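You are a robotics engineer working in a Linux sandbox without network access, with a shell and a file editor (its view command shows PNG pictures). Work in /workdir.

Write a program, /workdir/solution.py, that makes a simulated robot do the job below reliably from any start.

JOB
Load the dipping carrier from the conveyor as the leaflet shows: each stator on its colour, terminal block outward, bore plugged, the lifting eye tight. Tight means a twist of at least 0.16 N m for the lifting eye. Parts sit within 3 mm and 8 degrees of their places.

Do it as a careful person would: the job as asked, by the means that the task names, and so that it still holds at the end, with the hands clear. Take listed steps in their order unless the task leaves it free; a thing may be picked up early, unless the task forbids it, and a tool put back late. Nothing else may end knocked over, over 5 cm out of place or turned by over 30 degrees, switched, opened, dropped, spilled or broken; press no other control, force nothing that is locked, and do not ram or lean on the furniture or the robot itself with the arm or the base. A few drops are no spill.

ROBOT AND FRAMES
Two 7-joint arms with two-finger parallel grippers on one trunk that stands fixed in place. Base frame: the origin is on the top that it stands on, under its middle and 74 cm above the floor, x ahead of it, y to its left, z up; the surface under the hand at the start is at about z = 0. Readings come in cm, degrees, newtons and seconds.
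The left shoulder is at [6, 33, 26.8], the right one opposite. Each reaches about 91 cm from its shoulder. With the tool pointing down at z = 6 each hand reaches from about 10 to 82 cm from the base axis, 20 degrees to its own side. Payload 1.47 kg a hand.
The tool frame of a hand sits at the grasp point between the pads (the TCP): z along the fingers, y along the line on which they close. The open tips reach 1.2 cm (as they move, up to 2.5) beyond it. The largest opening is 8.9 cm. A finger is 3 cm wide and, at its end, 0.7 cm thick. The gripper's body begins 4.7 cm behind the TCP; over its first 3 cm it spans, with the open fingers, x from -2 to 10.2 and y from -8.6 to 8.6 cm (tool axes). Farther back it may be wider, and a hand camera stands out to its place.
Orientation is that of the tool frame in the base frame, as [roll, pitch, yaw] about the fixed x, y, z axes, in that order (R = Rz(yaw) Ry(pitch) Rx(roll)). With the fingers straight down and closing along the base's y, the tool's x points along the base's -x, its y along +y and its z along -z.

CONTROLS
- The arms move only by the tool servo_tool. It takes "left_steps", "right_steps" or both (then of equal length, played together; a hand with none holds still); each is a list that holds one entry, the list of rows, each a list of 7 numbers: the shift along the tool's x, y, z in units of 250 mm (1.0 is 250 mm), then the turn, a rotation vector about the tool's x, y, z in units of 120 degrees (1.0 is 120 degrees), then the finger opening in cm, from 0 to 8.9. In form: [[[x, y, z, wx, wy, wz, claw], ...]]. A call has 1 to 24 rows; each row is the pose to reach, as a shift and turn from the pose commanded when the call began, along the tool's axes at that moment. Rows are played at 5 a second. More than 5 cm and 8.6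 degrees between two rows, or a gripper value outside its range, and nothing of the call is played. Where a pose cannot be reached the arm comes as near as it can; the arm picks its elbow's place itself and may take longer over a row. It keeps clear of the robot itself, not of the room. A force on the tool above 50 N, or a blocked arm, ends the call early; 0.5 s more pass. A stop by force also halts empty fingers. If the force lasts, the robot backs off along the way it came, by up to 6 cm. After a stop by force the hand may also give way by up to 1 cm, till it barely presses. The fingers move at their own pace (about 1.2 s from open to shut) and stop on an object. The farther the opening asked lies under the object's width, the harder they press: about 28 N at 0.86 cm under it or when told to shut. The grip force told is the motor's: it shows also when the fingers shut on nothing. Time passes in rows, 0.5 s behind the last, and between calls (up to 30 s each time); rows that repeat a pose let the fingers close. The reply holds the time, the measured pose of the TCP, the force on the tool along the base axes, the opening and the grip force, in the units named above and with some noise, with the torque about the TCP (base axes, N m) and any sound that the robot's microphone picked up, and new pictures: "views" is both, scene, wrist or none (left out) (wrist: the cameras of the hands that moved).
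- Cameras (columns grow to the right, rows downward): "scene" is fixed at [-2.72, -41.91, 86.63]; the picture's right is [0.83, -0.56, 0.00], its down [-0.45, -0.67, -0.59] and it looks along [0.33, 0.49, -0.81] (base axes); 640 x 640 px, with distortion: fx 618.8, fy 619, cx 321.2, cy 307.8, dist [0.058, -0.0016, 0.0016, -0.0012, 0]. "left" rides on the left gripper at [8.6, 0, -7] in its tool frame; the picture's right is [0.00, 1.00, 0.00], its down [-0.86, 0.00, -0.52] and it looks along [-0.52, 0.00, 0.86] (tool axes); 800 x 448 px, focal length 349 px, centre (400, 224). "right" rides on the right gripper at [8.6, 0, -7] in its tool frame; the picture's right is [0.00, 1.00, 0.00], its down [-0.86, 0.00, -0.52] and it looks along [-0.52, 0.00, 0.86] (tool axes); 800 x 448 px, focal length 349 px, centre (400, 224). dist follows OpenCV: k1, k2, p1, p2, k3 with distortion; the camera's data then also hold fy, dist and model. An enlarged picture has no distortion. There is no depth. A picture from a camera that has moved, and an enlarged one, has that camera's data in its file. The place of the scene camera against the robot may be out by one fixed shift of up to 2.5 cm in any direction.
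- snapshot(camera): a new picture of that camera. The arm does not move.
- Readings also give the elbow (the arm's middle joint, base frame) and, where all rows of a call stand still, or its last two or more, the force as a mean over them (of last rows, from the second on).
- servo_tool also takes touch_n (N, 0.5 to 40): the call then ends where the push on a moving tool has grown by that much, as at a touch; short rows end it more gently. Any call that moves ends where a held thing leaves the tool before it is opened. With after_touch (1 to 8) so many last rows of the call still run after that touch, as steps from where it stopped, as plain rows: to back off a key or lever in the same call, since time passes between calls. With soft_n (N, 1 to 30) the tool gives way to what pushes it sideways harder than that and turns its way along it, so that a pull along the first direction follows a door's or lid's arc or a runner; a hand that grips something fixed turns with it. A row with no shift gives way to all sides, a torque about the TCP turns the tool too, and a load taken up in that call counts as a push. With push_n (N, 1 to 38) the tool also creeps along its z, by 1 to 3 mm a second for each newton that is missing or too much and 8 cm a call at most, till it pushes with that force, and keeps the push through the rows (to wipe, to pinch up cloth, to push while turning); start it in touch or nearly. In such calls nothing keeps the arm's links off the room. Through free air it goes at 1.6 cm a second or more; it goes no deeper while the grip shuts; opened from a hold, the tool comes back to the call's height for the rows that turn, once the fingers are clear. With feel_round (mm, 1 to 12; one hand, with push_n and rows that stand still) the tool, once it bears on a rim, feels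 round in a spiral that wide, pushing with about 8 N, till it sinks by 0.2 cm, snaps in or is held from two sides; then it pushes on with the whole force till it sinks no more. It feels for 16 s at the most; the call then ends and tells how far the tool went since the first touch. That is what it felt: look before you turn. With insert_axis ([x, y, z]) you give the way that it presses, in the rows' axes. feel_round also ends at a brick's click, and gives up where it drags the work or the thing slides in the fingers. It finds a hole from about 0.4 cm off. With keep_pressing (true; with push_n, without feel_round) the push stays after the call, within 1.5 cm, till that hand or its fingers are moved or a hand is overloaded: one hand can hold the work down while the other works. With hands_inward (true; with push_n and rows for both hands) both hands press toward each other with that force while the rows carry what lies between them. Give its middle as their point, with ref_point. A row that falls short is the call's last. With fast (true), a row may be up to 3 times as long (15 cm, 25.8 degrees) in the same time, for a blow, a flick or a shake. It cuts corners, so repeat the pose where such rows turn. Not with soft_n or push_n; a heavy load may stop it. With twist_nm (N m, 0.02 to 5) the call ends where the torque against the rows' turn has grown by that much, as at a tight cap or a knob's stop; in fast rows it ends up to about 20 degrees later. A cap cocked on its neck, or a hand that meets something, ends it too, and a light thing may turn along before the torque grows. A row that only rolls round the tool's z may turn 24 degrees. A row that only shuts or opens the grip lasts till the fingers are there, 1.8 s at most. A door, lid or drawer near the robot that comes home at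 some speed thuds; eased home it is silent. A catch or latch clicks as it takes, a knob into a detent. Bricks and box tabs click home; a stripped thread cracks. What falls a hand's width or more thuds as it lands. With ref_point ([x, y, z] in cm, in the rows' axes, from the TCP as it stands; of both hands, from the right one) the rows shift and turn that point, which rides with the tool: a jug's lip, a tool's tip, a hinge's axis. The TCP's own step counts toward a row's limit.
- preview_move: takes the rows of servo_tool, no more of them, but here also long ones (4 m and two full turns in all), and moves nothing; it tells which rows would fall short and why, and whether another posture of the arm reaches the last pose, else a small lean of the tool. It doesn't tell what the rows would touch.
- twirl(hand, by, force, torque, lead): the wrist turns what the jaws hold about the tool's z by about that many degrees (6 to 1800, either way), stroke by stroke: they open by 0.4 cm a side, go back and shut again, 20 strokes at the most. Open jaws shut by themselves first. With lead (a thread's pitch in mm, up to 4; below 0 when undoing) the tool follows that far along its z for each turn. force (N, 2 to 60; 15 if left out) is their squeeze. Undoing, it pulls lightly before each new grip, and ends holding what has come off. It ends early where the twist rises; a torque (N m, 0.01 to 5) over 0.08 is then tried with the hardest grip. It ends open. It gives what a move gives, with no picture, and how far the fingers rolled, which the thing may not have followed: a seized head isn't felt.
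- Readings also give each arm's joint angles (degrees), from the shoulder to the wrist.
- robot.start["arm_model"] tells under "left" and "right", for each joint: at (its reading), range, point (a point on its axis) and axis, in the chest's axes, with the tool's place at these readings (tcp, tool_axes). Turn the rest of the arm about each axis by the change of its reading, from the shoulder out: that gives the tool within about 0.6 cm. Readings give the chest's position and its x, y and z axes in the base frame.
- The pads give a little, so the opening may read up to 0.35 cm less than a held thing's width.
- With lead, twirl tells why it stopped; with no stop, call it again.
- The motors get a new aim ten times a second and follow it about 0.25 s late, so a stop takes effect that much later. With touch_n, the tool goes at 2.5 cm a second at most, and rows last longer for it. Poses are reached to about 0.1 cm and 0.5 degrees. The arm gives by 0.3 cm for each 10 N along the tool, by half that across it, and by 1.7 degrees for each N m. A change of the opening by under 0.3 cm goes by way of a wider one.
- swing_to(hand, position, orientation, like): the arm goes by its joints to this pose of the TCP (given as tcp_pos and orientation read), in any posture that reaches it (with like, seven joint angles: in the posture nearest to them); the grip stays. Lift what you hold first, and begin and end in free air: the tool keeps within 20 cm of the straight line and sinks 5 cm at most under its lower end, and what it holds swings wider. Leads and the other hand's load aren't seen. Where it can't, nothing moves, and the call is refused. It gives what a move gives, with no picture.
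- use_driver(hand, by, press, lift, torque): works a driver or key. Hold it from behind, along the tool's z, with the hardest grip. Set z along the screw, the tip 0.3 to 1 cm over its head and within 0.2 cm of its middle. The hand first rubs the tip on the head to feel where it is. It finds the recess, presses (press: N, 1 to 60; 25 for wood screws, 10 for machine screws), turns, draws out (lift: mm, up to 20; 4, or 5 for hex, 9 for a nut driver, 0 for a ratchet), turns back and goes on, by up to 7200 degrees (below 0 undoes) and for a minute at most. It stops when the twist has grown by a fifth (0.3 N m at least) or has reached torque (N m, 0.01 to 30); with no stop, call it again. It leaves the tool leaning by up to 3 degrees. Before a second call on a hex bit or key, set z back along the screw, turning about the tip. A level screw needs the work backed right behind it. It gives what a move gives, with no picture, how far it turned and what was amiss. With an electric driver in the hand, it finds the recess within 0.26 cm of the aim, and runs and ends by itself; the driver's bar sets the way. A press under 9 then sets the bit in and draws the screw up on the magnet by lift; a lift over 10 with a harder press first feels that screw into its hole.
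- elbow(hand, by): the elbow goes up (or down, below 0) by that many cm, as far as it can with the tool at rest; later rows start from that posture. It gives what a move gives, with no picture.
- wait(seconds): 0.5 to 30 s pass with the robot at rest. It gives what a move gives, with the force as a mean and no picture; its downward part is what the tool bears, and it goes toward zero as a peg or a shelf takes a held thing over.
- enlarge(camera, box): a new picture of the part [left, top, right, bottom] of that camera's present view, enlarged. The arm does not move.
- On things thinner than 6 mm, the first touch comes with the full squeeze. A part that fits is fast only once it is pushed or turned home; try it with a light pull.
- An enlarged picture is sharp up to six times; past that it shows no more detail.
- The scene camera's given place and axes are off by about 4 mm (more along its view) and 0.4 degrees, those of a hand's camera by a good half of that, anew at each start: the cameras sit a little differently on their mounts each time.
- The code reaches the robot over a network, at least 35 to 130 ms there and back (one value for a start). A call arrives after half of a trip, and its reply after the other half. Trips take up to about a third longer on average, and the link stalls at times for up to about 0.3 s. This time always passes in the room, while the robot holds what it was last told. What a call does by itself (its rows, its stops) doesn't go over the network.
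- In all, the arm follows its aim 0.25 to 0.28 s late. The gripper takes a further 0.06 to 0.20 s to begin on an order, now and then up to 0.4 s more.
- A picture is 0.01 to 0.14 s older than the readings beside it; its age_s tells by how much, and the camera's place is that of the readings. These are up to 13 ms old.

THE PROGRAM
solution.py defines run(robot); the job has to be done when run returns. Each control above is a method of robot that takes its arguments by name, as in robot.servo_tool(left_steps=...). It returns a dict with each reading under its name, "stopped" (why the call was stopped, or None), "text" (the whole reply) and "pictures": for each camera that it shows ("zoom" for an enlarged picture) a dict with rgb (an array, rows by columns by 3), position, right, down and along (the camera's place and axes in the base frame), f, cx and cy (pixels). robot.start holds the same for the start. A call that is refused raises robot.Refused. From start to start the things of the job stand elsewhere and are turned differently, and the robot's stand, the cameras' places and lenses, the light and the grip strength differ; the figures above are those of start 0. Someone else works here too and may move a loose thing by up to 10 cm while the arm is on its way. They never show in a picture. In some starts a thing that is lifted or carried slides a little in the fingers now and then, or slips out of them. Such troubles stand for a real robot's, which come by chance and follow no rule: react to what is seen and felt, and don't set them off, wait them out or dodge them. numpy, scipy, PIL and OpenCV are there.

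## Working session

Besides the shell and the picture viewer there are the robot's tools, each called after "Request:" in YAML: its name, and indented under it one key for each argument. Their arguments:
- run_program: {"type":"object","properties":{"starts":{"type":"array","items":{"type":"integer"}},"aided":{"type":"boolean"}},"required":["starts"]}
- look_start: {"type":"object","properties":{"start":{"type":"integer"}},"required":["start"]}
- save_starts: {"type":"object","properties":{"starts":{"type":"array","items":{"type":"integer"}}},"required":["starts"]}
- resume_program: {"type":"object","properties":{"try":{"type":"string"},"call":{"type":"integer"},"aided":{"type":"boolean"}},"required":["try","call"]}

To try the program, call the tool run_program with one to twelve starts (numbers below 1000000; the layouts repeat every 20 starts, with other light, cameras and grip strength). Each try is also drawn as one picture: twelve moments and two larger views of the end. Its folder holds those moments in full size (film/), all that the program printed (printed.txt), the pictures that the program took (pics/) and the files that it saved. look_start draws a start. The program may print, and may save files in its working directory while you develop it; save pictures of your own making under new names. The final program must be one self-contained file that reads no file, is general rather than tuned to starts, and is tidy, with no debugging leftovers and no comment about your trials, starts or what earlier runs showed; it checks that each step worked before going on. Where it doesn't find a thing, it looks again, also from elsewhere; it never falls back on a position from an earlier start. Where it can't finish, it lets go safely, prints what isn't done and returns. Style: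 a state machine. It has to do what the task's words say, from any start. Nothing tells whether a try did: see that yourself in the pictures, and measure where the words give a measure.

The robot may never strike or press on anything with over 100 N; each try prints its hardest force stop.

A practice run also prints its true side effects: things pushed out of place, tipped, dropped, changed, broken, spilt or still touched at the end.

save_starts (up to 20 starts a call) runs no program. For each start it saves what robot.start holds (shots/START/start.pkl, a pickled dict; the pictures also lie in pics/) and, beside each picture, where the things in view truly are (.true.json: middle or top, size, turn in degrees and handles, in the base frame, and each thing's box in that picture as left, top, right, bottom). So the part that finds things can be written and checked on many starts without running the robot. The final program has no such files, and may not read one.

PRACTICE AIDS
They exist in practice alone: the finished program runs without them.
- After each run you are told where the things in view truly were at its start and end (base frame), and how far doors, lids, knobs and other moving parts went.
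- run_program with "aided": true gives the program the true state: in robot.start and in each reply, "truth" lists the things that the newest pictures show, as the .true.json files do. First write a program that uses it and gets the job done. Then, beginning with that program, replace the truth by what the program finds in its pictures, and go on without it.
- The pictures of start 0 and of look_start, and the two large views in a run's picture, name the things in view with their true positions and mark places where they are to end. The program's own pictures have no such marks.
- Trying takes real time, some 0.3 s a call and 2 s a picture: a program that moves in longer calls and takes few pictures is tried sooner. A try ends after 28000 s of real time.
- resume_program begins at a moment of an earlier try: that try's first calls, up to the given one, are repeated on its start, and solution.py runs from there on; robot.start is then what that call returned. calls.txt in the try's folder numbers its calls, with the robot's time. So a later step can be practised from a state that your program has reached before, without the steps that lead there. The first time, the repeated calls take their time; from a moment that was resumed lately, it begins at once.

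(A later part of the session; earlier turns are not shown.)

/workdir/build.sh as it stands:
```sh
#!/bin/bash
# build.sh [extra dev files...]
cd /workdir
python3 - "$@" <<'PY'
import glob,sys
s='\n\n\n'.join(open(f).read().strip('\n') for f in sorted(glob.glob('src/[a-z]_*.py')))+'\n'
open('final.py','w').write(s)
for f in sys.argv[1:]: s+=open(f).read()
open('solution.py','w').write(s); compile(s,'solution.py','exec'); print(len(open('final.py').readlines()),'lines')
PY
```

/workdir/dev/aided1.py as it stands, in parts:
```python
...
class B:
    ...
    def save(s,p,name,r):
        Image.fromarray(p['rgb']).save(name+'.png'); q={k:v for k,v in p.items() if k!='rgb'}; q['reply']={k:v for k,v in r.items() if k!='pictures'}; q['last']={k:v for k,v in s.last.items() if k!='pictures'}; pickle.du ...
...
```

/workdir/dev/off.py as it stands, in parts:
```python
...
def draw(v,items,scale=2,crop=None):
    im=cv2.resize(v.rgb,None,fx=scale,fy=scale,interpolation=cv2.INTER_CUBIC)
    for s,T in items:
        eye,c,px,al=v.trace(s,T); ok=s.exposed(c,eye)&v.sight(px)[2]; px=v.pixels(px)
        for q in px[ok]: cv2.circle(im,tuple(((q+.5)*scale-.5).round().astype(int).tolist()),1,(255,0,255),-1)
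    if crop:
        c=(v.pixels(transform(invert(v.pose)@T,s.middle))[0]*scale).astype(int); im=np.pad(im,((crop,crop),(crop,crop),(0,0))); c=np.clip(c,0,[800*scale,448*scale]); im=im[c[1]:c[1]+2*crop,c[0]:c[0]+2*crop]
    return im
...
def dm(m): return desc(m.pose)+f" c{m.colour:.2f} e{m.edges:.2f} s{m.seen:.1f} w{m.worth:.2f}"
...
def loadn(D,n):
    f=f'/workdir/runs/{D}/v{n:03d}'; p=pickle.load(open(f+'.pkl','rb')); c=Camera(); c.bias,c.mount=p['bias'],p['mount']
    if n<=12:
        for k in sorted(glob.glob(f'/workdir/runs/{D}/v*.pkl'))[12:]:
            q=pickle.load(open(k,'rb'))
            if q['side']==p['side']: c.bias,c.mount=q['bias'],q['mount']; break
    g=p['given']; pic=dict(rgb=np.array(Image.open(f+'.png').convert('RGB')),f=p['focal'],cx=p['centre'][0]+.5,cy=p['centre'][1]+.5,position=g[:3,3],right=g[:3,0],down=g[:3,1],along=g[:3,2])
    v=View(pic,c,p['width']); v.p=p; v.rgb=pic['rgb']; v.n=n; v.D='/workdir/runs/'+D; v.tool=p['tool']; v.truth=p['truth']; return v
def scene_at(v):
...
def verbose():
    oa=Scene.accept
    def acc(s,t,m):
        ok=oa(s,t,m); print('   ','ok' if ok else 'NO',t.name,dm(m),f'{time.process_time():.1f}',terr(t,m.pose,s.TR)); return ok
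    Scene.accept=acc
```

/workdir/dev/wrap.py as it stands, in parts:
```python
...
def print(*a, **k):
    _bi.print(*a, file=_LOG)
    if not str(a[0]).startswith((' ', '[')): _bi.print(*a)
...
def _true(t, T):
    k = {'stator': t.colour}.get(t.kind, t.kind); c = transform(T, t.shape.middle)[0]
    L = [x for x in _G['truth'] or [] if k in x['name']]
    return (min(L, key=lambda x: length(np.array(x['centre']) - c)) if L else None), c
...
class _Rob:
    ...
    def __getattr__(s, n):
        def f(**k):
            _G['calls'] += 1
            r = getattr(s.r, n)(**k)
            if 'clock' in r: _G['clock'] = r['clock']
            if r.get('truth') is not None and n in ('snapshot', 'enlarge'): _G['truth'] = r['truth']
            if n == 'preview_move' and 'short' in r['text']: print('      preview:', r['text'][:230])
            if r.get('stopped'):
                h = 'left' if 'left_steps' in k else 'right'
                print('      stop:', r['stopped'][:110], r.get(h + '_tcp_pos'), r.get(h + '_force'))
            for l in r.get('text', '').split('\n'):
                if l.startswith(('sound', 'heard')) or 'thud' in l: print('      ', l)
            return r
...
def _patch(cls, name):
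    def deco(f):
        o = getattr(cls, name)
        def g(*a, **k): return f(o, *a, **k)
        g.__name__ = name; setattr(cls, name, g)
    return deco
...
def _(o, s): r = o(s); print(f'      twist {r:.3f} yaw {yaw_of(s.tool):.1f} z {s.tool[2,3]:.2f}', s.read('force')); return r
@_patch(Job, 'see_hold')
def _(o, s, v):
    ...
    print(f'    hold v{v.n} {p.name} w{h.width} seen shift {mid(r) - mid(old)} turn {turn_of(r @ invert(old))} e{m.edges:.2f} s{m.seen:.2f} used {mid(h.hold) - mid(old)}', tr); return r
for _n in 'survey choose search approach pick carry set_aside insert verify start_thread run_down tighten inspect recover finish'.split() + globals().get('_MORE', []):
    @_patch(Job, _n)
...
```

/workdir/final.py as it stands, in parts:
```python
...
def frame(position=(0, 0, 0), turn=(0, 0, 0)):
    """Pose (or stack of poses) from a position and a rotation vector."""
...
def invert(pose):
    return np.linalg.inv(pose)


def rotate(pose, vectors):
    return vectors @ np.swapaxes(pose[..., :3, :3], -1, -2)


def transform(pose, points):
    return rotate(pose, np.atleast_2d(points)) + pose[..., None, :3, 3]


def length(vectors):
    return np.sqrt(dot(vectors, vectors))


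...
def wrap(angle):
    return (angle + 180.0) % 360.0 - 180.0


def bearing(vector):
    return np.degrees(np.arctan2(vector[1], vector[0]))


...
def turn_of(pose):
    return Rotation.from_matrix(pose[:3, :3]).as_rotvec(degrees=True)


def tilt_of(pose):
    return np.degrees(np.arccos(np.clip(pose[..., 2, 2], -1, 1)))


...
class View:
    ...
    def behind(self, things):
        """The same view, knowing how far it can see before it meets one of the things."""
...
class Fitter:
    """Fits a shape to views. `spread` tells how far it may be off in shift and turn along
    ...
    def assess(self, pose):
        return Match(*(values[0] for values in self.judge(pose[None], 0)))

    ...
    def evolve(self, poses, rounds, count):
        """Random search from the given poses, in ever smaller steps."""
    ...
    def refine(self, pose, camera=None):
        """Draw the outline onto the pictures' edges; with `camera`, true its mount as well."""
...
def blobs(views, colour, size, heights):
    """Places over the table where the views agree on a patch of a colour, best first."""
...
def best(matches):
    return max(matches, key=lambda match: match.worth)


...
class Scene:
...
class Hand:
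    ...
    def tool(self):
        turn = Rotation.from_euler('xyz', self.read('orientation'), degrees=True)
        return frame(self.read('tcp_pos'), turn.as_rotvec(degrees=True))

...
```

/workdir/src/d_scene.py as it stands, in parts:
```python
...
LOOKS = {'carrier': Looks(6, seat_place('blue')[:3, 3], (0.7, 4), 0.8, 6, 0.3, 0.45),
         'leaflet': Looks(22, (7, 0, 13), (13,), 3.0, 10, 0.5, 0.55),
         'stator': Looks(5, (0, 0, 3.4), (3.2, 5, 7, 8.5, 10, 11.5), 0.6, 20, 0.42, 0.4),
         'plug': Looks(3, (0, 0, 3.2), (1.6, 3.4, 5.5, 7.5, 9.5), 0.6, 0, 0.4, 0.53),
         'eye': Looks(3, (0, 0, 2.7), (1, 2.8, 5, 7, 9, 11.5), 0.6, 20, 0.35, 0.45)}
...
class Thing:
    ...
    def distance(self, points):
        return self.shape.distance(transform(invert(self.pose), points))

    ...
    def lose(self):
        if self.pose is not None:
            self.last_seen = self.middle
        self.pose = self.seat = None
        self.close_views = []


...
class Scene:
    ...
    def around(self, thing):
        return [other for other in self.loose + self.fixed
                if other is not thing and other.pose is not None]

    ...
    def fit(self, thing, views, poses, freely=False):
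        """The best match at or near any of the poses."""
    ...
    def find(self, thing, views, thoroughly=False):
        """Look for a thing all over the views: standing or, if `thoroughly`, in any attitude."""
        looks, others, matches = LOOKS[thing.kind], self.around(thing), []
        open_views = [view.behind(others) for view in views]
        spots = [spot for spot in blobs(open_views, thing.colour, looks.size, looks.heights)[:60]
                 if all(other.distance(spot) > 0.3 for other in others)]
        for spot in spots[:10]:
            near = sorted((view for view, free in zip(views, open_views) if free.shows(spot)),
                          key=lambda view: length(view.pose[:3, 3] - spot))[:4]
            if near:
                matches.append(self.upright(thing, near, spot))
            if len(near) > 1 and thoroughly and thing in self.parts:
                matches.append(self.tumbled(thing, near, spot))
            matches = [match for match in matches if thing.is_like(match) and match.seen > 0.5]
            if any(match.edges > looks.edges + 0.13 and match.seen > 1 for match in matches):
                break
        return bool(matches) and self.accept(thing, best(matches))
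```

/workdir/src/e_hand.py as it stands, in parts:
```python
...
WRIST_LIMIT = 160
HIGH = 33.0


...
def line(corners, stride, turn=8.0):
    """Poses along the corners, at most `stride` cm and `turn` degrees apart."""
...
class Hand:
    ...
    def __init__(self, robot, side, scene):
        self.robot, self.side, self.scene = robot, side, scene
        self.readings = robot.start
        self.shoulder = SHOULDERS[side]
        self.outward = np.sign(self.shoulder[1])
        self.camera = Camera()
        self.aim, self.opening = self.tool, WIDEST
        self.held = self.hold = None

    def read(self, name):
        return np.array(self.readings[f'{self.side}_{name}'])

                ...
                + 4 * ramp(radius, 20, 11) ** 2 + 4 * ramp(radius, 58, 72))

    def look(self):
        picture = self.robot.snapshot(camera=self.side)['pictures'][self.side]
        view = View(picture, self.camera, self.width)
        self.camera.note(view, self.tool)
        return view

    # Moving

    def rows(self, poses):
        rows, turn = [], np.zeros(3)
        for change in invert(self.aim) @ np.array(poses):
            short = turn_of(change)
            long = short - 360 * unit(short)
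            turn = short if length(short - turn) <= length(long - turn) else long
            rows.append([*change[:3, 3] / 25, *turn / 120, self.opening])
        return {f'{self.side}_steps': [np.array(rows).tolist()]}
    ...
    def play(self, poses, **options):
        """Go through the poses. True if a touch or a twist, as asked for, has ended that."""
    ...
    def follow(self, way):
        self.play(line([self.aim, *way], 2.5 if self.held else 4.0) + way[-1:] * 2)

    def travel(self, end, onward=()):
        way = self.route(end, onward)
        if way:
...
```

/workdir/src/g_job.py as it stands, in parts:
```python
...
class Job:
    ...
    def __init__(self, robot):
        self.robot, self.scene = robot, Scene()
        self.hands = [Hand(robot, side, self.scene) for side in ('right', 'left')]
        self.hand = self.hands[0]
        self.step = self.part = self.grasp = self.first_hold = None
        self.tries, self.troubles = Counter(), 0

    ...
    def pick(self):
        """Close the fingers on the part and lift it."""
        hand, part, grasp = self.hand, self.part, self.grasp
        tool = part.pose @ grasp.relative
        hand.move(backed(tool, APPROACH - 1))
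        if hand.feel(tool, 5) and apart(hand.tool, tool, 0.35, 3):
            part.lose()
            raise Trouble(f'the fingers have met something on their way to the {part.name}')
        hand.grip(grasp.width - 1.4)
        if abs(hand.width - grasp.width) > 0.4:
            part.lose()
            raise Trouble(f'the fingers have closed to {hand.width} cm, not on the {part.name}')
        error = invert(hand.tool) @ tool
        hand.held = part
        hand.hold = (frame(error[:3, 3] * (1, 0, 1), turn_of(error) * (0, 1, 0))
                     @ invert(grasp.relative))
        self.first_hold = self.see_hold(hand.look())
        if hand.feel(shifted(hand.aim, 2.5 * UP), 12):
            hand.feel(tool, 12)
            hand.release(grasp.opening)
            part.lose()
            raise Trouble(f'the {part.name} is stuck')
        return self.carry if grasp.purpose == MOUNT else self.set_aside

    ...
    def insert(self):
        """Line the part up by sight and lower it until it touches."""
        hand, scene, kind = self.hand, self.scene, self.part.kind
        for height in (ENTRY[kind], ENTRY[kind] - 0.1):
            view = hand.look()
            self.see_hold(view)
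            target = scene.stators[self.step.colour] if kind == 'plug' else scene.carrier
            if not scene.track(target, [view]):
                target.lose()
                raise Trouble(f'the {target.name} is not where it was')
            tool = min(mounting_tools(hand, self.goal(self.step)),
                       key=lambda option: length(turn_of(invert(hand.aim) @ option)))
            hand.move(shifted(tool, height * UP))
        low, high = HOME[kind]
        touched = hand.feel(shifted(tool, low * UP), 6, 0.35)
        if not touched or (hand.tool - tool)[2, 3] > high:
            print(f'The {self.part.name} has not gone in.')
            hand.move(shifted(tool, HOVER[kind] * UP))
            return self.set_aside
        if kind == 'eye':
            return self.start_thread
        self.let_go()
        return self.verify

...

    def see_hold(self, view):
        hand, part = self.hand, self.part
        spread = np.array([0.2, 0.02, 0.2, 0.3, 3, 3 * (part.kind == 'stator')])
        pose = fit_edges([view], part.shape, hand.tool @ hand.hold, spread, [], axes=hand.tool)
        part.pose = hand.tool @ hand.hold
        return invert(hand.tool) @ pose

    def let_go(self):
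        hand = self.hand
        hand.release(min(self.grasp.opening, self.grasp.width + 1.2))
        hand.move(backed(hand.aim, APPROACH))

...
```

Request:
run_program:
  starts: [8]
  aided: true

```text
start 8: the program ran to its end; ended at 74 s after 39 calls; force stops 0; side effects: none; picture: runs/011_start8/film.png
truly, at the start (base frame, cm): blue-banded stator middle [35.0, 21.5, 9.4], turned 90.0 degrees; red-banded stator middle [35.0, 30.4, 9.4], turned -90.0 degrees; green-banded stator middle [35.0, 39.2, 9.4], turned 0.0 degrees; yellow-banded stator middle [35.0, 48.1, 9.4], turned -180.0 degrees; masking plug middle [34.8, -19.1, 3.6], turned -20.0 degrees; masking plug middle [26.3, -16.6, 3.6], turned -149.0 degrees; masking plug middle [18.0, -30.8, 3.6], turned 126.0 degrees; masking plug middle [18.8, -15.0, 3.6], turned 104.0 degrees; lifting eye middle [35.7, -30.1, 2.8], turned 1.0 degrees; small pallet middle [35.0, 21.5, 6.8], turned -90.0 degrees; small pallet middle [35.0, 30.4, 6.8], turned -90.0 degrees; dipping carrier middle [33.0, 0.0, 5.0], turned -90.0 degrees; small pallet middle [35.0, 39.2, 6.8], turned -90.0 degrees; leaflet middle [64.4, 3.1, 13.3], turned -89.0 degrees; small pallet middle [35.0, 48.1, 6.8], turned -90.0 degrees
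truly, at the end (base frame, cm): blue-banded stator middle [35.0, 21.5, 9.4], turned 90.0 degrees; red-banded stator middle [35.0, 30.4, 9.4], turned -90.0 degrees; green-banded stator middle [35.0, 39.2, 9.4], turned 0.0 degrees; yellow-banded stator middle [35.0, 48.1, 9.4], turned -180.0 degrees; masking plug middle [34.8, -19.1, 3.6], turned -20.0 degrees; masking plug middle [26.3, -16.6, 3.6], turned -149.0 degrees; masking plug middle [18.0, -30.8, 3.6], turned 126.0 degrees; lifting eye middle [35.7, -30.1, 2.8], turned 1.0 degrees; small pallet middle [35.0, 48.1, 6.8], turned -90.0 degrees; small pallet middle [35.0, 39.2, 6.8], turned -90.0 degrees; small pallet middle [35.0, 30.4, 6.8], turned -90.0 degrees; small pallet middle [35.0, 21.5, 6.8], turned -90.0 degrees
86, 32.98] | left_orientation: [-179.9, -10.1, 45.0] | left_force: [-0.2, 0.0, 0.8] | left_moment: [0.03, -0.01, -0.01] | left_grip_width: 8.86 | left_gripper_force: 0.0 | lef
after [ 36.05 -15.27  31.44] [  47.  -26.  -13.  127.   -6.   79. -144.] [  1.09 -39.91  55.18] 10.4
ELBOW None clock: 11.3 | left_tcp_pos: [25.97, 53.86, 32.98] | left_orientation: [-179.9, -10.1, 45.0] | left_force: [0.0, 0.1, -0.1] | left_moment: [-0.02, -0.02, 0.0] | left_grip_width: 8.86 | left_gripper_force: 0.1 | left
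after [ 36.05 -15.27  31.43] [  47.  -26.  -13.  127.   -6.   79. -144.] [  1.09 -39.91  55.18] 11.3
moved [29.02  3.07 17.9 ] [ 27.  -5.  30. 130.   3.  54. 110.] [  6.66 -30.19  56.17] 35.0
ELBOW None clock: 35.9 | left_tcp_pos: [25.97, 53.87, 32.98] | left_orientation: [-179.9, -10.1, 45.0] | left_force: [-0.2, -0.3, 1.1] | left_moment: [-0.02, 0.0, 0.0] | left_grip_width: 8.86 | left_gripper_force: 0.1 | left_
after [29.02  3.07 17.9 ] [ 27.  -5.  30. 130.   3.  54. 110.] [  6.66 -30.19  56.17] 35.9
moved [28.97  2.98 18.07] [ 44.  -5.  13. 131.   1.  54. 111.] [  6.94 -30.57  56.49] 57.9
ELBOW None clock: 58.8 | left_tcp_pos: [25.97, 53.86, 32.98] | left_orientation: [-179.9, -10.1, 45.0] | left_force: [-0.5, 0.1, -0.4] | left_moment: [0.01, -0.02, -0.01] | left_grip_width: 8.86 | left_gripper_force: 0.1 | le
after [28.97  2.98 18.07] [ 44.  -5.  13. 131.   1.  54. 111.] [  6.94 -30.57  56.49] 58.8
moved [38.14  4.97 18.92] [ 59.   8. -10. 114.   2.  58.   4.] [ 11.44 -25.58  55.42] 66.2
ELBOW None clock: 67.1 | left_tcp_pos: [25.97, 53.86, 32.98] | left_orientation: [-179.9, -10.1, 45.0] | left_force: [0.3, -0.9, -0.4] | left_moment: [-0.01, 0.01, -0.04] | left_grip_width: 8.86 | left_gripper_force: 0.1 | le
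after [38.14  4.96 18.92] [ 59.   8. -10. 114.   2.  58.   4.] [ 11.44 -25.58  55.42] 67.1
park [ 25.8  -54.15  32.83] [  8. -59. -31. 138. -32.  88.  32.] [-16.3  -38.83  45.73] 72.2
ELBOW None clock: 73.5 | left_tcp_pos: [25.97, 53.86, 32.97] | left_orientation: [-179.9, -10.1, 45.0] | left_force: [-0.6, -0.2, -0.1] | left_moment: [-0.01, -0.02, -0.02] | left_grip_width: 8.86 | left_gripper_force: 0.0 | 
after [ 25.82 -54.11  32.85] [-26. -48. -13. 140. -12.  77.  10.] [-11.05 -26.12  50.04] 73.5
Traceback (most recent call last):
  File "solution.py", line 1659, in run
    globals().get('_setup', lambda j: None)(job)
    ~~~~~~~~~~~~~~~~~~~~~~~~~~~~~~~~~~~~~~~^^^^^
  File "solution.py", line 1581, in _setup
    raise Exception('end')
Exception: end
```

```bash
cd /workdir/dev && cat > t5.py <<'EOF'
from off import *
SP={'stator':[0.3,0.02,0.4,0.3,3,4],'plug':[0.3,0.02,0.4,0.3,3,0],'eye':[0.3,0.02,0.4,0.3,4,0]}
def see(v,hold):
    sc=Scene(); t=sc.loose[v.p['held']]
    f=Fitter(t.shape,[v],SP[t.kind],axes=v.tool); P=v.tool@hold
    m0=f.assess(P); t0=time.process_time()
    m=best(f.refine(s) for s in (P,f.evolve(P[None],7,120)))
    return t,m0,m,invert(v.tool)@m.pose,time.process_time()-t0
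for D,groups in (('010_start8',[(14,15,16),(19,20,21),(32,33,34),(37,38,39),(42,43,44),(47,48,49)]),('010_start3',[(14,15,16),(19,20,21),(24,25,26),(29,30,31),(34,35,36)])):
    for g in groups:
        v=loadn(D,g[0]); t,m0,m,h0,dt=see(v,v.p['hold']); mid=lambda T:transform(T,t.shape.middle)[0]
        print(D,g,t.name,f'first e{m0.edges:.2f}->{m.edges:.2f} s{m.seen:.2f}',mid(h0)-mid(v.p['hold']),turn_of(h0@invert(v.p['hold'])),f'{dt:.1f}s')
        for n in g[1:]:
            v=loadn(D,n); t,m0,m,h,dt=see(v,h0)
            print('     ',n,f'e{m0.edges:.2f}->{m.edges:.2f} w{m0.worth:.2f}->{m.worth:.2f}',mid(h)-mid(h0),turn_of(h@invert(h0)))
EOF
python3 t5.py
```

```text
010_start8 (14, 15, 16) blue stator first e0.38->0.64 s0.78 [-0.02  0.04 -0.07] [ 0.02 -0.26 -0.32] 0.1s
      15 e0.68->0.67 w1.05->1.04 [-0.06 -0.03  0.08] [0.36 0.06 0.08]
      16 e0.65->0.65 w1.01->1.03 [-0.07 -0.01  0.05] [0.   0.05 0.26]
010_start8 (19, 20, 21) red stator first e0.51->0.64 s0.70 [ 0.02  0.04 -0.09] [ 0.14  0.24 -0.11] 0.1s
      20 e0.64->0.64 w0.99->1.01 [-0.02  0.01  0.04] [-0.05  0.1   0.  ]
      21 e0.64->0.73 w1.00->1.11 [-0.01  0.01  0.05] [-0.09  0.09 -0.04]
010_start8 (32, 33, 34) green stator first e0.50->0.55 s0.79 [ 0.04  0.02 -0.08] [0.15 0.21 0.6 ] 0.1s
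      33 e0.53->0.62 w0.90->1.03 [-0.04  0.03  0.07] [-0.25 -0.5  -0.16]
      34 e0.51->0.62 w0.91->1.01 [-0.01  0.04  0.01] [-0.09 -0.22  0.15]
010_start8 (37, 38, 39) yellow stator first e0.44->0.66 s0.71 [ 0.    0.03 -0.11] [0.21 0.2  0.96] 0.1s
      38 e0.16->0.63 w0.45->1.03 [-0.06  0.03  0.53] [-0.05  1.24  3.5 ]
      39 e0.20->0.65 w0.47->1.03 [-0.06 -0.04  0.52] [-0.21  1.89  3.24]
010_start8 (42, 43, 44) plug first e0.34->0.67 s0.52 [-0.   -0.07 -0.25] [ 0.62 -0.57 -0.  ] 0.1s
      43 e0.46->0.60 w0.88->1.00 [-0.13  0.06  0.15] [-0.01  0.68  0.  ]
      44 e0.48->0.64 w0.89->1.02 [-0.09  0.08  0.08] [0.01 0.67 0.01]
010_start8 (47, 48, 49) plug first e0.59->0.65 s0.51 [-0.03 -0.01 -0.29] [-0.72 -0.67 -0.01] 0.1s
      48 e0.44->0.55 w0.89->0.98 [-0.15  0.04  0.25] [-0.41  1.16  0.  ]
      49 e0.52->0.60 w0.95->1.01 [-0.04  0.05  0.05] [-0.02  0.62  0.01]
010_start3 (14, 15, 16) blue stator first e0.46->0.68 s0.78 [ 0.    0.06 -0.06] [-0.05 -0.26  0.39] 0.1s
      15 e0.54->0.68 w0.95->1.07 [ 0.02 -0.05  0.05] [ 0.06 -0.06 -0.22]
      16 e0.59->0.69 w1.00->1.08 [ 0.02 -0.    0.03] [ 0.01  0.11 -0.2 ]
010_start3 (19, 20, 21) red stator first e0.61->0.66 s0.79 [ 0.02  0.02 -0.04] [0.22 0.22 0.07] 0.1s
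      20 e0.53->0.60 w0.89->0.99 [0.03 0.01 0.05] [-0.04  0.02  0.15]
      21 e0.58->0.67 w0.95->1.07 [0.   0.04 0.04] [-0.15  0.06 -0.18]
010_start3 (24, 25, 26) green stator first e0.50->0.58 s0.77 [ 0.04  0.04 -0.1 ] [ 0.15  0.14 -0.09] 0.1s
      25 e0.20->0.65 w0.47->1.06 [0.06 0.01 0.55] [-0.06 -1.32 -2.  ]
      26 e0.13->0.67 w0.39->1.08 [ 0.11 -0.02  0.54] [-0.01 -1.3  -1.8 ]
010_start3 (29, 30, 31) yellow stator first e0.52->0.63 s0.80 [ 0.04  0.04 -0.09] [-0.02  0.17  0.11] 0.1s
      30 e0.43->0.66 w0.81->1.10 [0.08 0.07 0.02] [ 0.12 -0.19  0.28]
      31 e0.54->0.68 w0.92->1.09 [0.04 0.04 0.01] [-0.05  0.19  0.07]
010_start3 (34, 35, 36) plug first e0.33->0.74 s0.54 [-0.02  0.07 -0.31] [-0.9  -0.98 -0.01] 0.1s
      35 e0.52->0.71 w0.97->1.13 [-0.21 -0.05  0.27] [-0.19  1.22  0.  ]
      36 e0.51->0.62 w0.95->1.04 [-0.17 -0.05  0.22] [-0.14  0.97 -0.  ]
```

```bash
cd /workdir && cat > dev/ed.py <<'EOF'
def sub(f, a, b, n=1):
    f='/workdir/'+f; s=open(f).read(); assert s.count(a)>=1, ('missing', a[:80]); assert n!=1 or s.count(a)==1, ('multiple', a[:80]); open(f,'w').write(s.replace(a,b))
def between(f, a, z, b):
    f='/workdir/'+f; s=open(f).read(); assert s.count(a)==1,(s.count(a),a); i=s.index(a); j=s.index(z,i+len(a)) if z else len(s); open(f,'w').write(s[:i]+b+s[j:])
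EOF
python3 - <<'EOF'
import sys; sys.path.insert(0,'dev')
from ed import *
G='src/g_job.py'; E='src/e_hand.py'; D='src/d_scene.py'
between(G,'    def see_hold(self, view):','    def let_go','')
sub(G,"self.step = self.part = self.grasp = self.first_hold = None","self.step = self.part = self.grasp = None")
sub(G,"""        hand.held = part
        hand.hold = (frame(error[:3, 3] * (1, 0, 1), turn_of(error) * (0, 1, 0))
                     @ invert(grasp.relative))
        self.first_hold = self.see_hold(hand.look())
""","""        error = frame(error[:3, 3] * (1, 0, 1), turn_of(error) * (0, 1, 0))
        hand.take(part, error @ invert(grasp.relative))
""")
sub(G,"            self.see_hold(view)\n","            hand.follow_slide(view)\n")
sub(E,"        self.held = self.hold = None\n","        self.held = self.hold = self.seen_hold = None\n")
sub(E,"""    # Moving
""","""    # Holding. `hold` is the held part's pose in the tool's frame.

    def take(self, part, hold):
        self.held, self.hold = part, hold
        self.seen_hold = self.see_hold(self.look(), hold)[0]

    def see_hold(self, view, expected):
        \"\"\"The hold as a view shows it, and how much better that fits than the expected one.\"\"\"
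        spread = (0.2, 0.02, 0.4, 0.3, 4, 4 * (self.held.kind == 'stator'))
        fitter = Fitter(self.held.shape, [view], spread, axes=self.tool)
        pose = self.tool @ expected
        match = best(fitter.refine(start) for start in (pose, fitter.evolve(pose[None], 9, 200)))
        return invert(self.tool) @ match.pose, match.worth - fitter.assess(pose).worth

    def follow_slide(self, view):
        seen, gain = self.see_hold(view, self.seen_hold)
        if gain > 0.3:
            print(f'The {self.held.name} has slid in the fingers.')
            self.hold, self.seen_hold = seen @ invert(self.seen_hold) @ self.hold, seen

    # Moving
""")
sub(E,"""        self.play(line([self.aim, *way], 2.5 if self.held else 4.0) + way[-1:] * 2)
""","""        self.play(line([self.aim, *way], 2.5 if self.held else 4.0) + way[-1:] * 2)
        if abs(self.read('joint angles')[4]) > FOREARM_TWIST:
            self.readings = self.robot.elbow(hand=self.side, by=20)
""")
sub(E,"HIGH = 33.0\n","FOREARM_TWIST = 24\nHIGH = 33.0\n")
W='dev/wrap.py'
between(W,"@_patch(Job, 'see_hold')","for _n in 'survey","""@_patch(Hand, 'see_hold')
def _(o, h, v, ex):
    old = h.hold; r, gain = o(h, v, ex); p = h.held
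    x, c = _true(p, h.tool @ old); mid = lambda T: transform(T, p.shape.middle)[0]
    m = Fitter(p.shape, [v], [1] * 6).assess(h.tool @ r)
    tr = '' if x is None else f"TRUE shift {rotate(invert(h.tool), x['centre'] - c)} yaw {wrap(x['yaw'] - bearing((h.tool @ old)[:3,0])):.0f} tilt {x['tilt']} (exp {tilt_of(h.tool @ old):.0f})"
    print(f'    hold v{v.n} {p.name} w{h.width} seen shift {mid(r) - mid(ex)} turn {turn_of(r @ invert(ex))} e{m.edges:.2f} s{m.seen:.2f} gain {gain:.2f}', tr); return r, gain
""")
sub(W,"            if r.get('stopped'):","            if n == 'elbow': print('      elbow', np.round(r[k['hand'] + '_joint angles']))\n            if r.get('stopped'):")
EOF
cd dev && cat > t6.py <<'EOF'
from off import *
verbose()
D='010_start8'; v=loadn(D,50); sc=scene_at(v); t=[p for p in sc.plugs if length(p.pose[:3,3]-sc.stators['red'].pose[:3,3])<1][0]
P=t.pose; t.lose(); V=[loadn(D,50+k) for k in (4,5,6)]
others=sc.around(t); ov=[v.behind(others) for v in V]; L=LOOKS['plug']
B=blobs(ov,'white',L.size,L.heights); print(len(B)); 
for i,b in enumerate(B[:80]):
    if all(o.distance(b)>0.3 for o in others) or length(b[:2]-P[:2,3])<4: print(i,b,[o.name for o in others if o.distance(b)<=0.3])
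print(dm(sc.fit(t,V,[P])))
Image.fromarray(np.hstack([draw(v,[(t.shape,P)],2,150) for v in V])).save('../pics/o.png')
EOF
python3 t6.py; cd ..; ./build.sh dev/wrap.py
```

```text
117
0 [24.9 -0.1  3.4] []
1 [41.7 -0.1  1.6] []
2 [32.7  8.9  1.6] []
3 [ 9.9 27.5  3.4] []
4 [31.5 -9.1  1.6] []
5 [34.5 17.9  7.5] []
6 [53.1  7.7  7.5] []
9 [33.9  0.5  9.5] []
10 [56.1 21.5  3.4] []
11 [54.3 18.5  5.5] []
12 [52.5 16.1  7.5] []
13 [34.5  4.1  9.5] []
14 [27.9  4.7  5.5] []
16 [30.3 -0.1  1.6] []
17 [ 3.9 18.5  9.5] []
18 [  3.9 -13.3   9.5] []
19 [ 4.5 -9.7  9.5] []
20 [  1.5 -13.9   7.5] []
21 [ 3.9 13.7  9.5] []
22 [ 0.9 19.1  7.5] []
23 [ -1.5 -15.1   5.5] []
24 [-1.5 19.1  5.5] []
25 [51.9 -6.7  9.5] []
26 [-4.5 19.7  3.4] []
27 [41.1 53.9  9.5] []
28 [30.9 27.5  9.5] []
29 [37.5 24.5  9.5] []
31 [54.3 56.9  5.5] []
32 [51.9 49.1  9.5] []
33 [43.5 58.7  7.5] []
34 [53.1 52.7  7.5] []
35 [ 14.7 -21.7   9.5] []
36 [-4.5  7.7  3.4] []
37 [32.7 43.1  9.5] []
38 [ 20.1 -25.3   7.5] []
39 [ 18.9 -27.7   3.4] []
40 [-11.7   2.9   3.4] []
41 [21.9 45.5  9.5] []
42 [ 61.5 -26.5   9.5] []
43 [61.5 29.3  9.5] []
44 [ 15.9 -39.1   9.5] []
45 [ 20.7 -37.9   9.5] []
46 [20.1 50.3  7.5] []
47 [50.7 61.7  9.5] []
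48 [-2.7 31.1  3.4] []
49 [51.9 67.7  7.5] []
50 [ 19.5 -43.3   7.5] []
51 [ 7.5 46.1  9.5] []
52 [51.3 65.3  9.5] []
53 [ 14.7 -43.9   7.5] []
54 [-5.1 34.7  9.5] []
55 [ 18.3 -48.1   5.5] []
56 [19.5 55.1  5.5] []
57 [69.9 36.5  9.5] []
58 [ -4.5 -34.3   9.5] []
59 [77.7  9.5  9.5] []
60 [ -1.5 -22.3   5.5] []
61 [54.3 74.9  3.4] []
62 [ -3.9 -23.5   3.4] []
63 [ 34.5 -28.3   5.5] []
64 [ 13.5 -48.7   5.5] []
65 [12.9 50.3  7.5] []
66 [-11.7  41.3   5.5] []
67 [11.1 -4.3  9.5] []
68 [ 17.1 -53.5   3.4] []
69 [77.7  2.9  9.5] []
70 [ 67.5 -40.3   9.5] []
71 [ -7.5 -39.1   7.5] []
72 [ 15.9 -57.7   1.6] []
73 [  5.7 -53.5   5.5] []
74 [-11.7 -44.5   5.5] []
75 [77.7 41.3  1.6] []
76 [45.9 70.1  5.5] []
77 [ 77.7 -36.1   1.6] []
78 [57.3 79.7  1.6] []
79 [15.9 70.1  5.5] []
(28.16,4.76,0.70) yaw 134.9 tilt 0.0 c0.87 e0.80 s1.6 w1.22
1577 lines
```

View /workdir/pics/o.png

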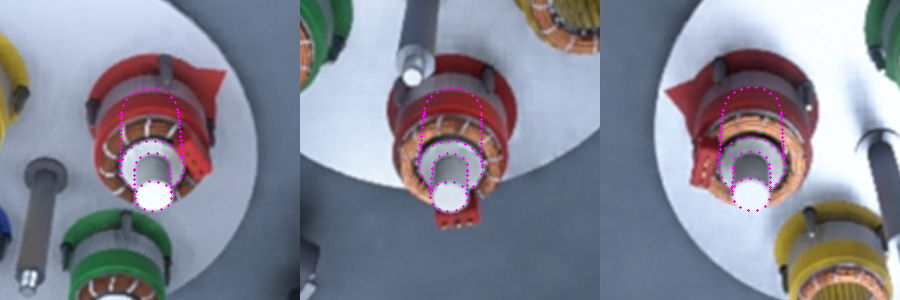

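```bash
cd /workdir && python3 - <<'EOF'
import sys; sys.path.insert(0,'dev')
from ed import *
G='src/g_job.py'; E='src/e_hand.py'; D='src/d_scene.py'
sub(D,"""        for spot in spots[:10]:
""","""        if thing.last_seen is not None:
            spots[6:] = sorted(spots[6:], key=lambda spot: length((spot - thing.last_seen)[:2]))
        for spot in spots[:16 if thoroughly else 10]:
""")
EOF
./build.sh dev/wrap.py
```

```text
1579 lines
```

Request:
run_program:
  starts: [3,8,0,7]
  aided: true

```text
start 3: the program ran to its end; ended at 528 s after 314 calls; force stops 0; side effects: none; picture: runs/012_start3/film.png
truly, at the start (base frame, cm): blue-banded stator middle [30.0, 16.5, 9.4], turned 90.0 degrees; red-banded stator middle [30.0, 25.4, 9.4], turned -90.0 degrees; green-banded stator middle [30.0, 34.2, 9.4], turned 0.0 degrees; yellow-banded stator middle [30.0, 43.1, 9.4], turned -180.0 degrees; masking plug middle [27.0, -25.2, 3.6], turned -162.0 degrees; masking plug middle [37.2, -22.2, 3.6], turned 39.0 degrees; masking plug middle [47.9, -37.0, 3.6], turned 116.0 degrees; lifting eye middle [27.8, -49.0, 2.8], turned 112.0 degrees; leaflet middle [53.5, -5.2, 13.3], turned -90.0 degrees; small pallet middle [30.0, 16.5, 6.8], turned -90.0 degrees; dipping carrier middle [28.0, -5.0, 5.0], turned -90.0 degrees; small pallet middle [30.0, 25.4, 6.8], turned -90.0 degrees; small pallet middle [30.0, 34.2, 6.8], turned -90.0 degrees
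truly, at the end (base frame, cm): blue-banded stator middle [32.8, -9.7, 3.8], turned -45.0 degrees; red-banded stator middle [23.2, -0.1, 3.8], turned 134.0 degrees; green-banded stator middle [32.9, -0.2, 3.8], turned 45.0 degrees; yellow-banded stator middle [23.3, -9.8, 3.8], turned -135.0 degrees; masking plug middle [32.9, -0.2, 4.3], turned -136.0 degrees; masking plug middle [23.2, -0.1, 4.3], turned 151.0 degrees; masking plug middle [32.8, -9.7, 4.3], turned -53.0 degrees; lifting eye middle [28.0, -5.0, 11.6], turned -72.0 degrees; small pallet middle [29.9, 43.0, 6.8], turned -90.0 degrees; small pallet middle [30.0, 34.2, 6.8], turned -90.0 degrees; small pallet middle [30.0, 25.4, 6.8], turned -90.0 degrees
The plug has slid in the fingers.
The carrier is loaded.

start 8: the program ran to its end; ended at 763 s after 445 calls; force stops 0; side effects: none; picture: runs/012_start8/film.png
truly, at the start (base frame, cm): blue-banded stator middle [35.0, 21.5, 9.4], turned 90.0 degrees; red-banded stator middle [35.0, 30.4, 9.4], turned -90.0 degrees; green-banded stator middle [35.0, 39.2, 9.4], turned 0.0 degrees; yellow-banded stator middle [35.0, 48.1, 9.4], turned -180.0 degrees; masking plug middle [34.8, -19.1, 3.6], turned -20.0 degrees; masking plug middle [26.3, -16.6, 3.6], turned -149.0 degrees; masking plug middle [18.0, -30.8, 3.6], turned 126.0 degrees; masking plug middle [18.8, -15.0, 3.6], turned 104.0 degrees; lifting eye middle [35.7, -30.1, 2.8], turned 1.0 degrees; small pallet middle [35.0, 21.5, 6.8], turned -90.0 degrees; small pallet middle [35.0, 30.4, 6.8], turned -90.0 degrees; dipping carrier middle [33.0, 0.0, 5.0], turned -90.0 degrees; small pallet middle [35.0, 39.2, 6.8], turned -90.0 degrees; leaflet middle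 [64.4, 3.1, 13.3], turned -89.0 degrees; small pallet middle [35.0, 48.1, 6.8], turned -90.0 degrees
truly, at the end (base frame, cm): blue-banded stator middle [37.8, -4.8, 3.8], turned -45.0 degrees; red-banded stator middle [28.3, 4.8, 3.8], turned 134.0 degrees; green-banded stator middle [37.8, 4.8, 3.8], turned 45.0 degrees; yellow-banded stator middle [28.3, -4.8, 3.8], turned -135.0 degrees; masking plug middle [28.3, 4.7, 4.3], turned 89.0 degrees; masking plug middle [28.3, -4.8, 4.3], turned -165.0 degrees; masking plug middle [37.9, 4.7, 4.3], turned 149.0 degrees; masking plug middle [37.8, -4.8, 4.3], turned 11.0 degrees; lifting eye middle [33.0, 0.0, 11.6], turned 112.0 degrees; small pallet middle [34.9, 48.0, 6.8], turned -90.0 degrees; small pallet middle [35.0, 39.2, 6.8], turned -90.0 degrees; small pallet middle [35.0, 30.4, 6.8], turned -90.0 degrees; small pallet middle [35.0, 21.5, 6.8], turned -90.0 degrees
carry: the blue stator has left the fingers
The red stator has slid in the fingers.
carry: the plug has left the fingers
The carrier is loaded.

start 0: the program ran to its end; ended at 792 s after 431 calls; force stops 0; side effects: none; picture: runs/012_start0/film.png
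truly, at the start (base frame, cm): blue-banded stator middle [25.0, 16.5, 9.4], turned 90.0 degrees; red-banded stator middle [25.0, 25.4, 9.4], turned -90.0 degrees; green-banded stator middle [25.0, 34.2, 9.4], turned 0.0 degrees; yellow-banded stator middle [25.0, 43.1, 9.4], turned -180.0 degrees; masking plug middle [23.3, -32.2, 3.6], turned -44.0 degrees; masking plug middle [5.9, -21.4, 3.6], turned -134.0 degrees; masking plug middle [20.1, -24.7, 3.6], turned 164.0 degrees; masking plug middle [32.9, -22.6, 3.6], turned 112.0 degrees; lifting eye middle [12.5, -20.6, 2.8], turned -109.0 degrees; leaflet middle [51.1, -6.1, 13.3], turned -95.0 degrees; small pallet middle [25.0, 16.5, 6.8], turned -90.0 degrees; small pallet middle [25.0, 25.4, 6.8], turned -90.0 degrees; dipping carrier middle [23.0, -5.0, 5.0], turned -90.0 degrees; small pallet middle [25.0, 34.2, 6.8], turned -90.0 degrees
truly, at the end (base frame, cm): blue-banded stator middle [27.8, -9.9, 3.8], turned -45.0 degrees; red-banded stator middle [18.1, -0.1, 3.8], turned 135.0 degrees; green-banded stator middle [27.7, -0.2, 3.8], turned 45.0 degrees; yellow-banded stator middle [18.3, -9.7, 3.8], turned -135.0 degrees; masking plug middle [18.3, -9.7, 4.3], turned 18.0 degrees; masking plug middle [27.8, -9.9, 4.3], turned -116.0 degrees; masking plug middle [27.7, -0.2, 4.3], turned -176.0 degrees; masking plug middle [18.1, -0.1, 4.3], turned -135.0 degrees; lifting eye middle [23.0, -5.0, 11.6], turned -91.0 degrees; small pallet middle [24.9, 43.0, 6.8], turned -90.0 degrees; small pallet middle [25.0, 34.2, 6.8], turned -90.0 degrees; small pallet middle [25.0, 25.4, 6.8], turned -90.0 degrees
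The lifting eye has slid in the fingers.
The lifting eye has slid in the fingers.
The carrier is loaded.

start 7: the program ran to its end; ended at 673 s after 366 calls; force stops 0; side effects: none; picture: runs/012_start7/film.png
truly, at the start (base frame, cm): blue-banded stator middle [25.0, 21.5, 9.4], turned 90.0 degrees; red-banded stator middle [25.0, 30.4, 9.4], turned -90.0 degrees; green-banded stator middle [25.0, 39.2, 9.4], turned 0.0 degrees; yellow-banded stator middle [25.0, 48.1, 9.4], turned -180.0 degrees; masking plug middle [4.3, -21.1, 3.6], turned -75.0 degrees; masking plug middle [17.5, -15.1, 3.6], turned -105.0 degrees; masking plug middle [5.7, -12.4, 3.6], turned -143.0 degrees; masking plug middle [25.2, -29.7, 3.6], turned 113.0 degrees; lifting eye middle [21.4, -21.8, 2.8], turned -117.0 degrees; leaflet middle [51.3, -6.4, 13.3], turned -77.0 degrees; small pallet middle [25.0, 21.5, 6.8], turned -90.0 degrees; small pallet middle [25.0, 30.4, 6.8], turned -90.0 degrees; small pallet middle [25.0, 39.2, 6.8], turned -90.0 degrees; dipping carrier middle [23.0, 0.0, 5.0], turned -90.0 degrees; small pallet middle [25.0, 48.1, 6.8], turned -90.0 degrees
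truly, at the end (base frame, cm): blue-banded stator middle [27.8, -4.8, 3.8], turned -44.0 degrees; red-banded stator middle [18.2, 4.7, 3.8], turned 135.0 degrees; green-banded stator middle [27.9, 4.8, 3.8], turned 44.0 degrees; yellow-banded stator middle [18.2, -4.8, 3.8], turned -135.0 degrees; masking plug middle [18.2, 4.8, 4.3], turned -44.0 degrees; masking plug middle [27.9, 4.7, 4.3], turned -122.0 degrees; masking plug middle [27.9, -4.8, 4.3], turned -137.0 degrees; masking plug middle [18.2, -4.8, 4.3], turned 145.0 degrees; lifting eye middle [23.0, 0.0, 11.6], turned -65.0 degrees; small pallet middle [25.0, 48.1, 6.8], turned -90.0 degrees; small pallet middle [25.0, 39.2, 6.8], turned -90.0 degrees; small pallet middle [25.1, 30.3, 6.8], turned -90.0 degrees; small pallet middle [25.0, 21.5, 6.8], turned -90.0 degrees
The lifting eye has slid in the fingers.
The carrier is loaded.
```

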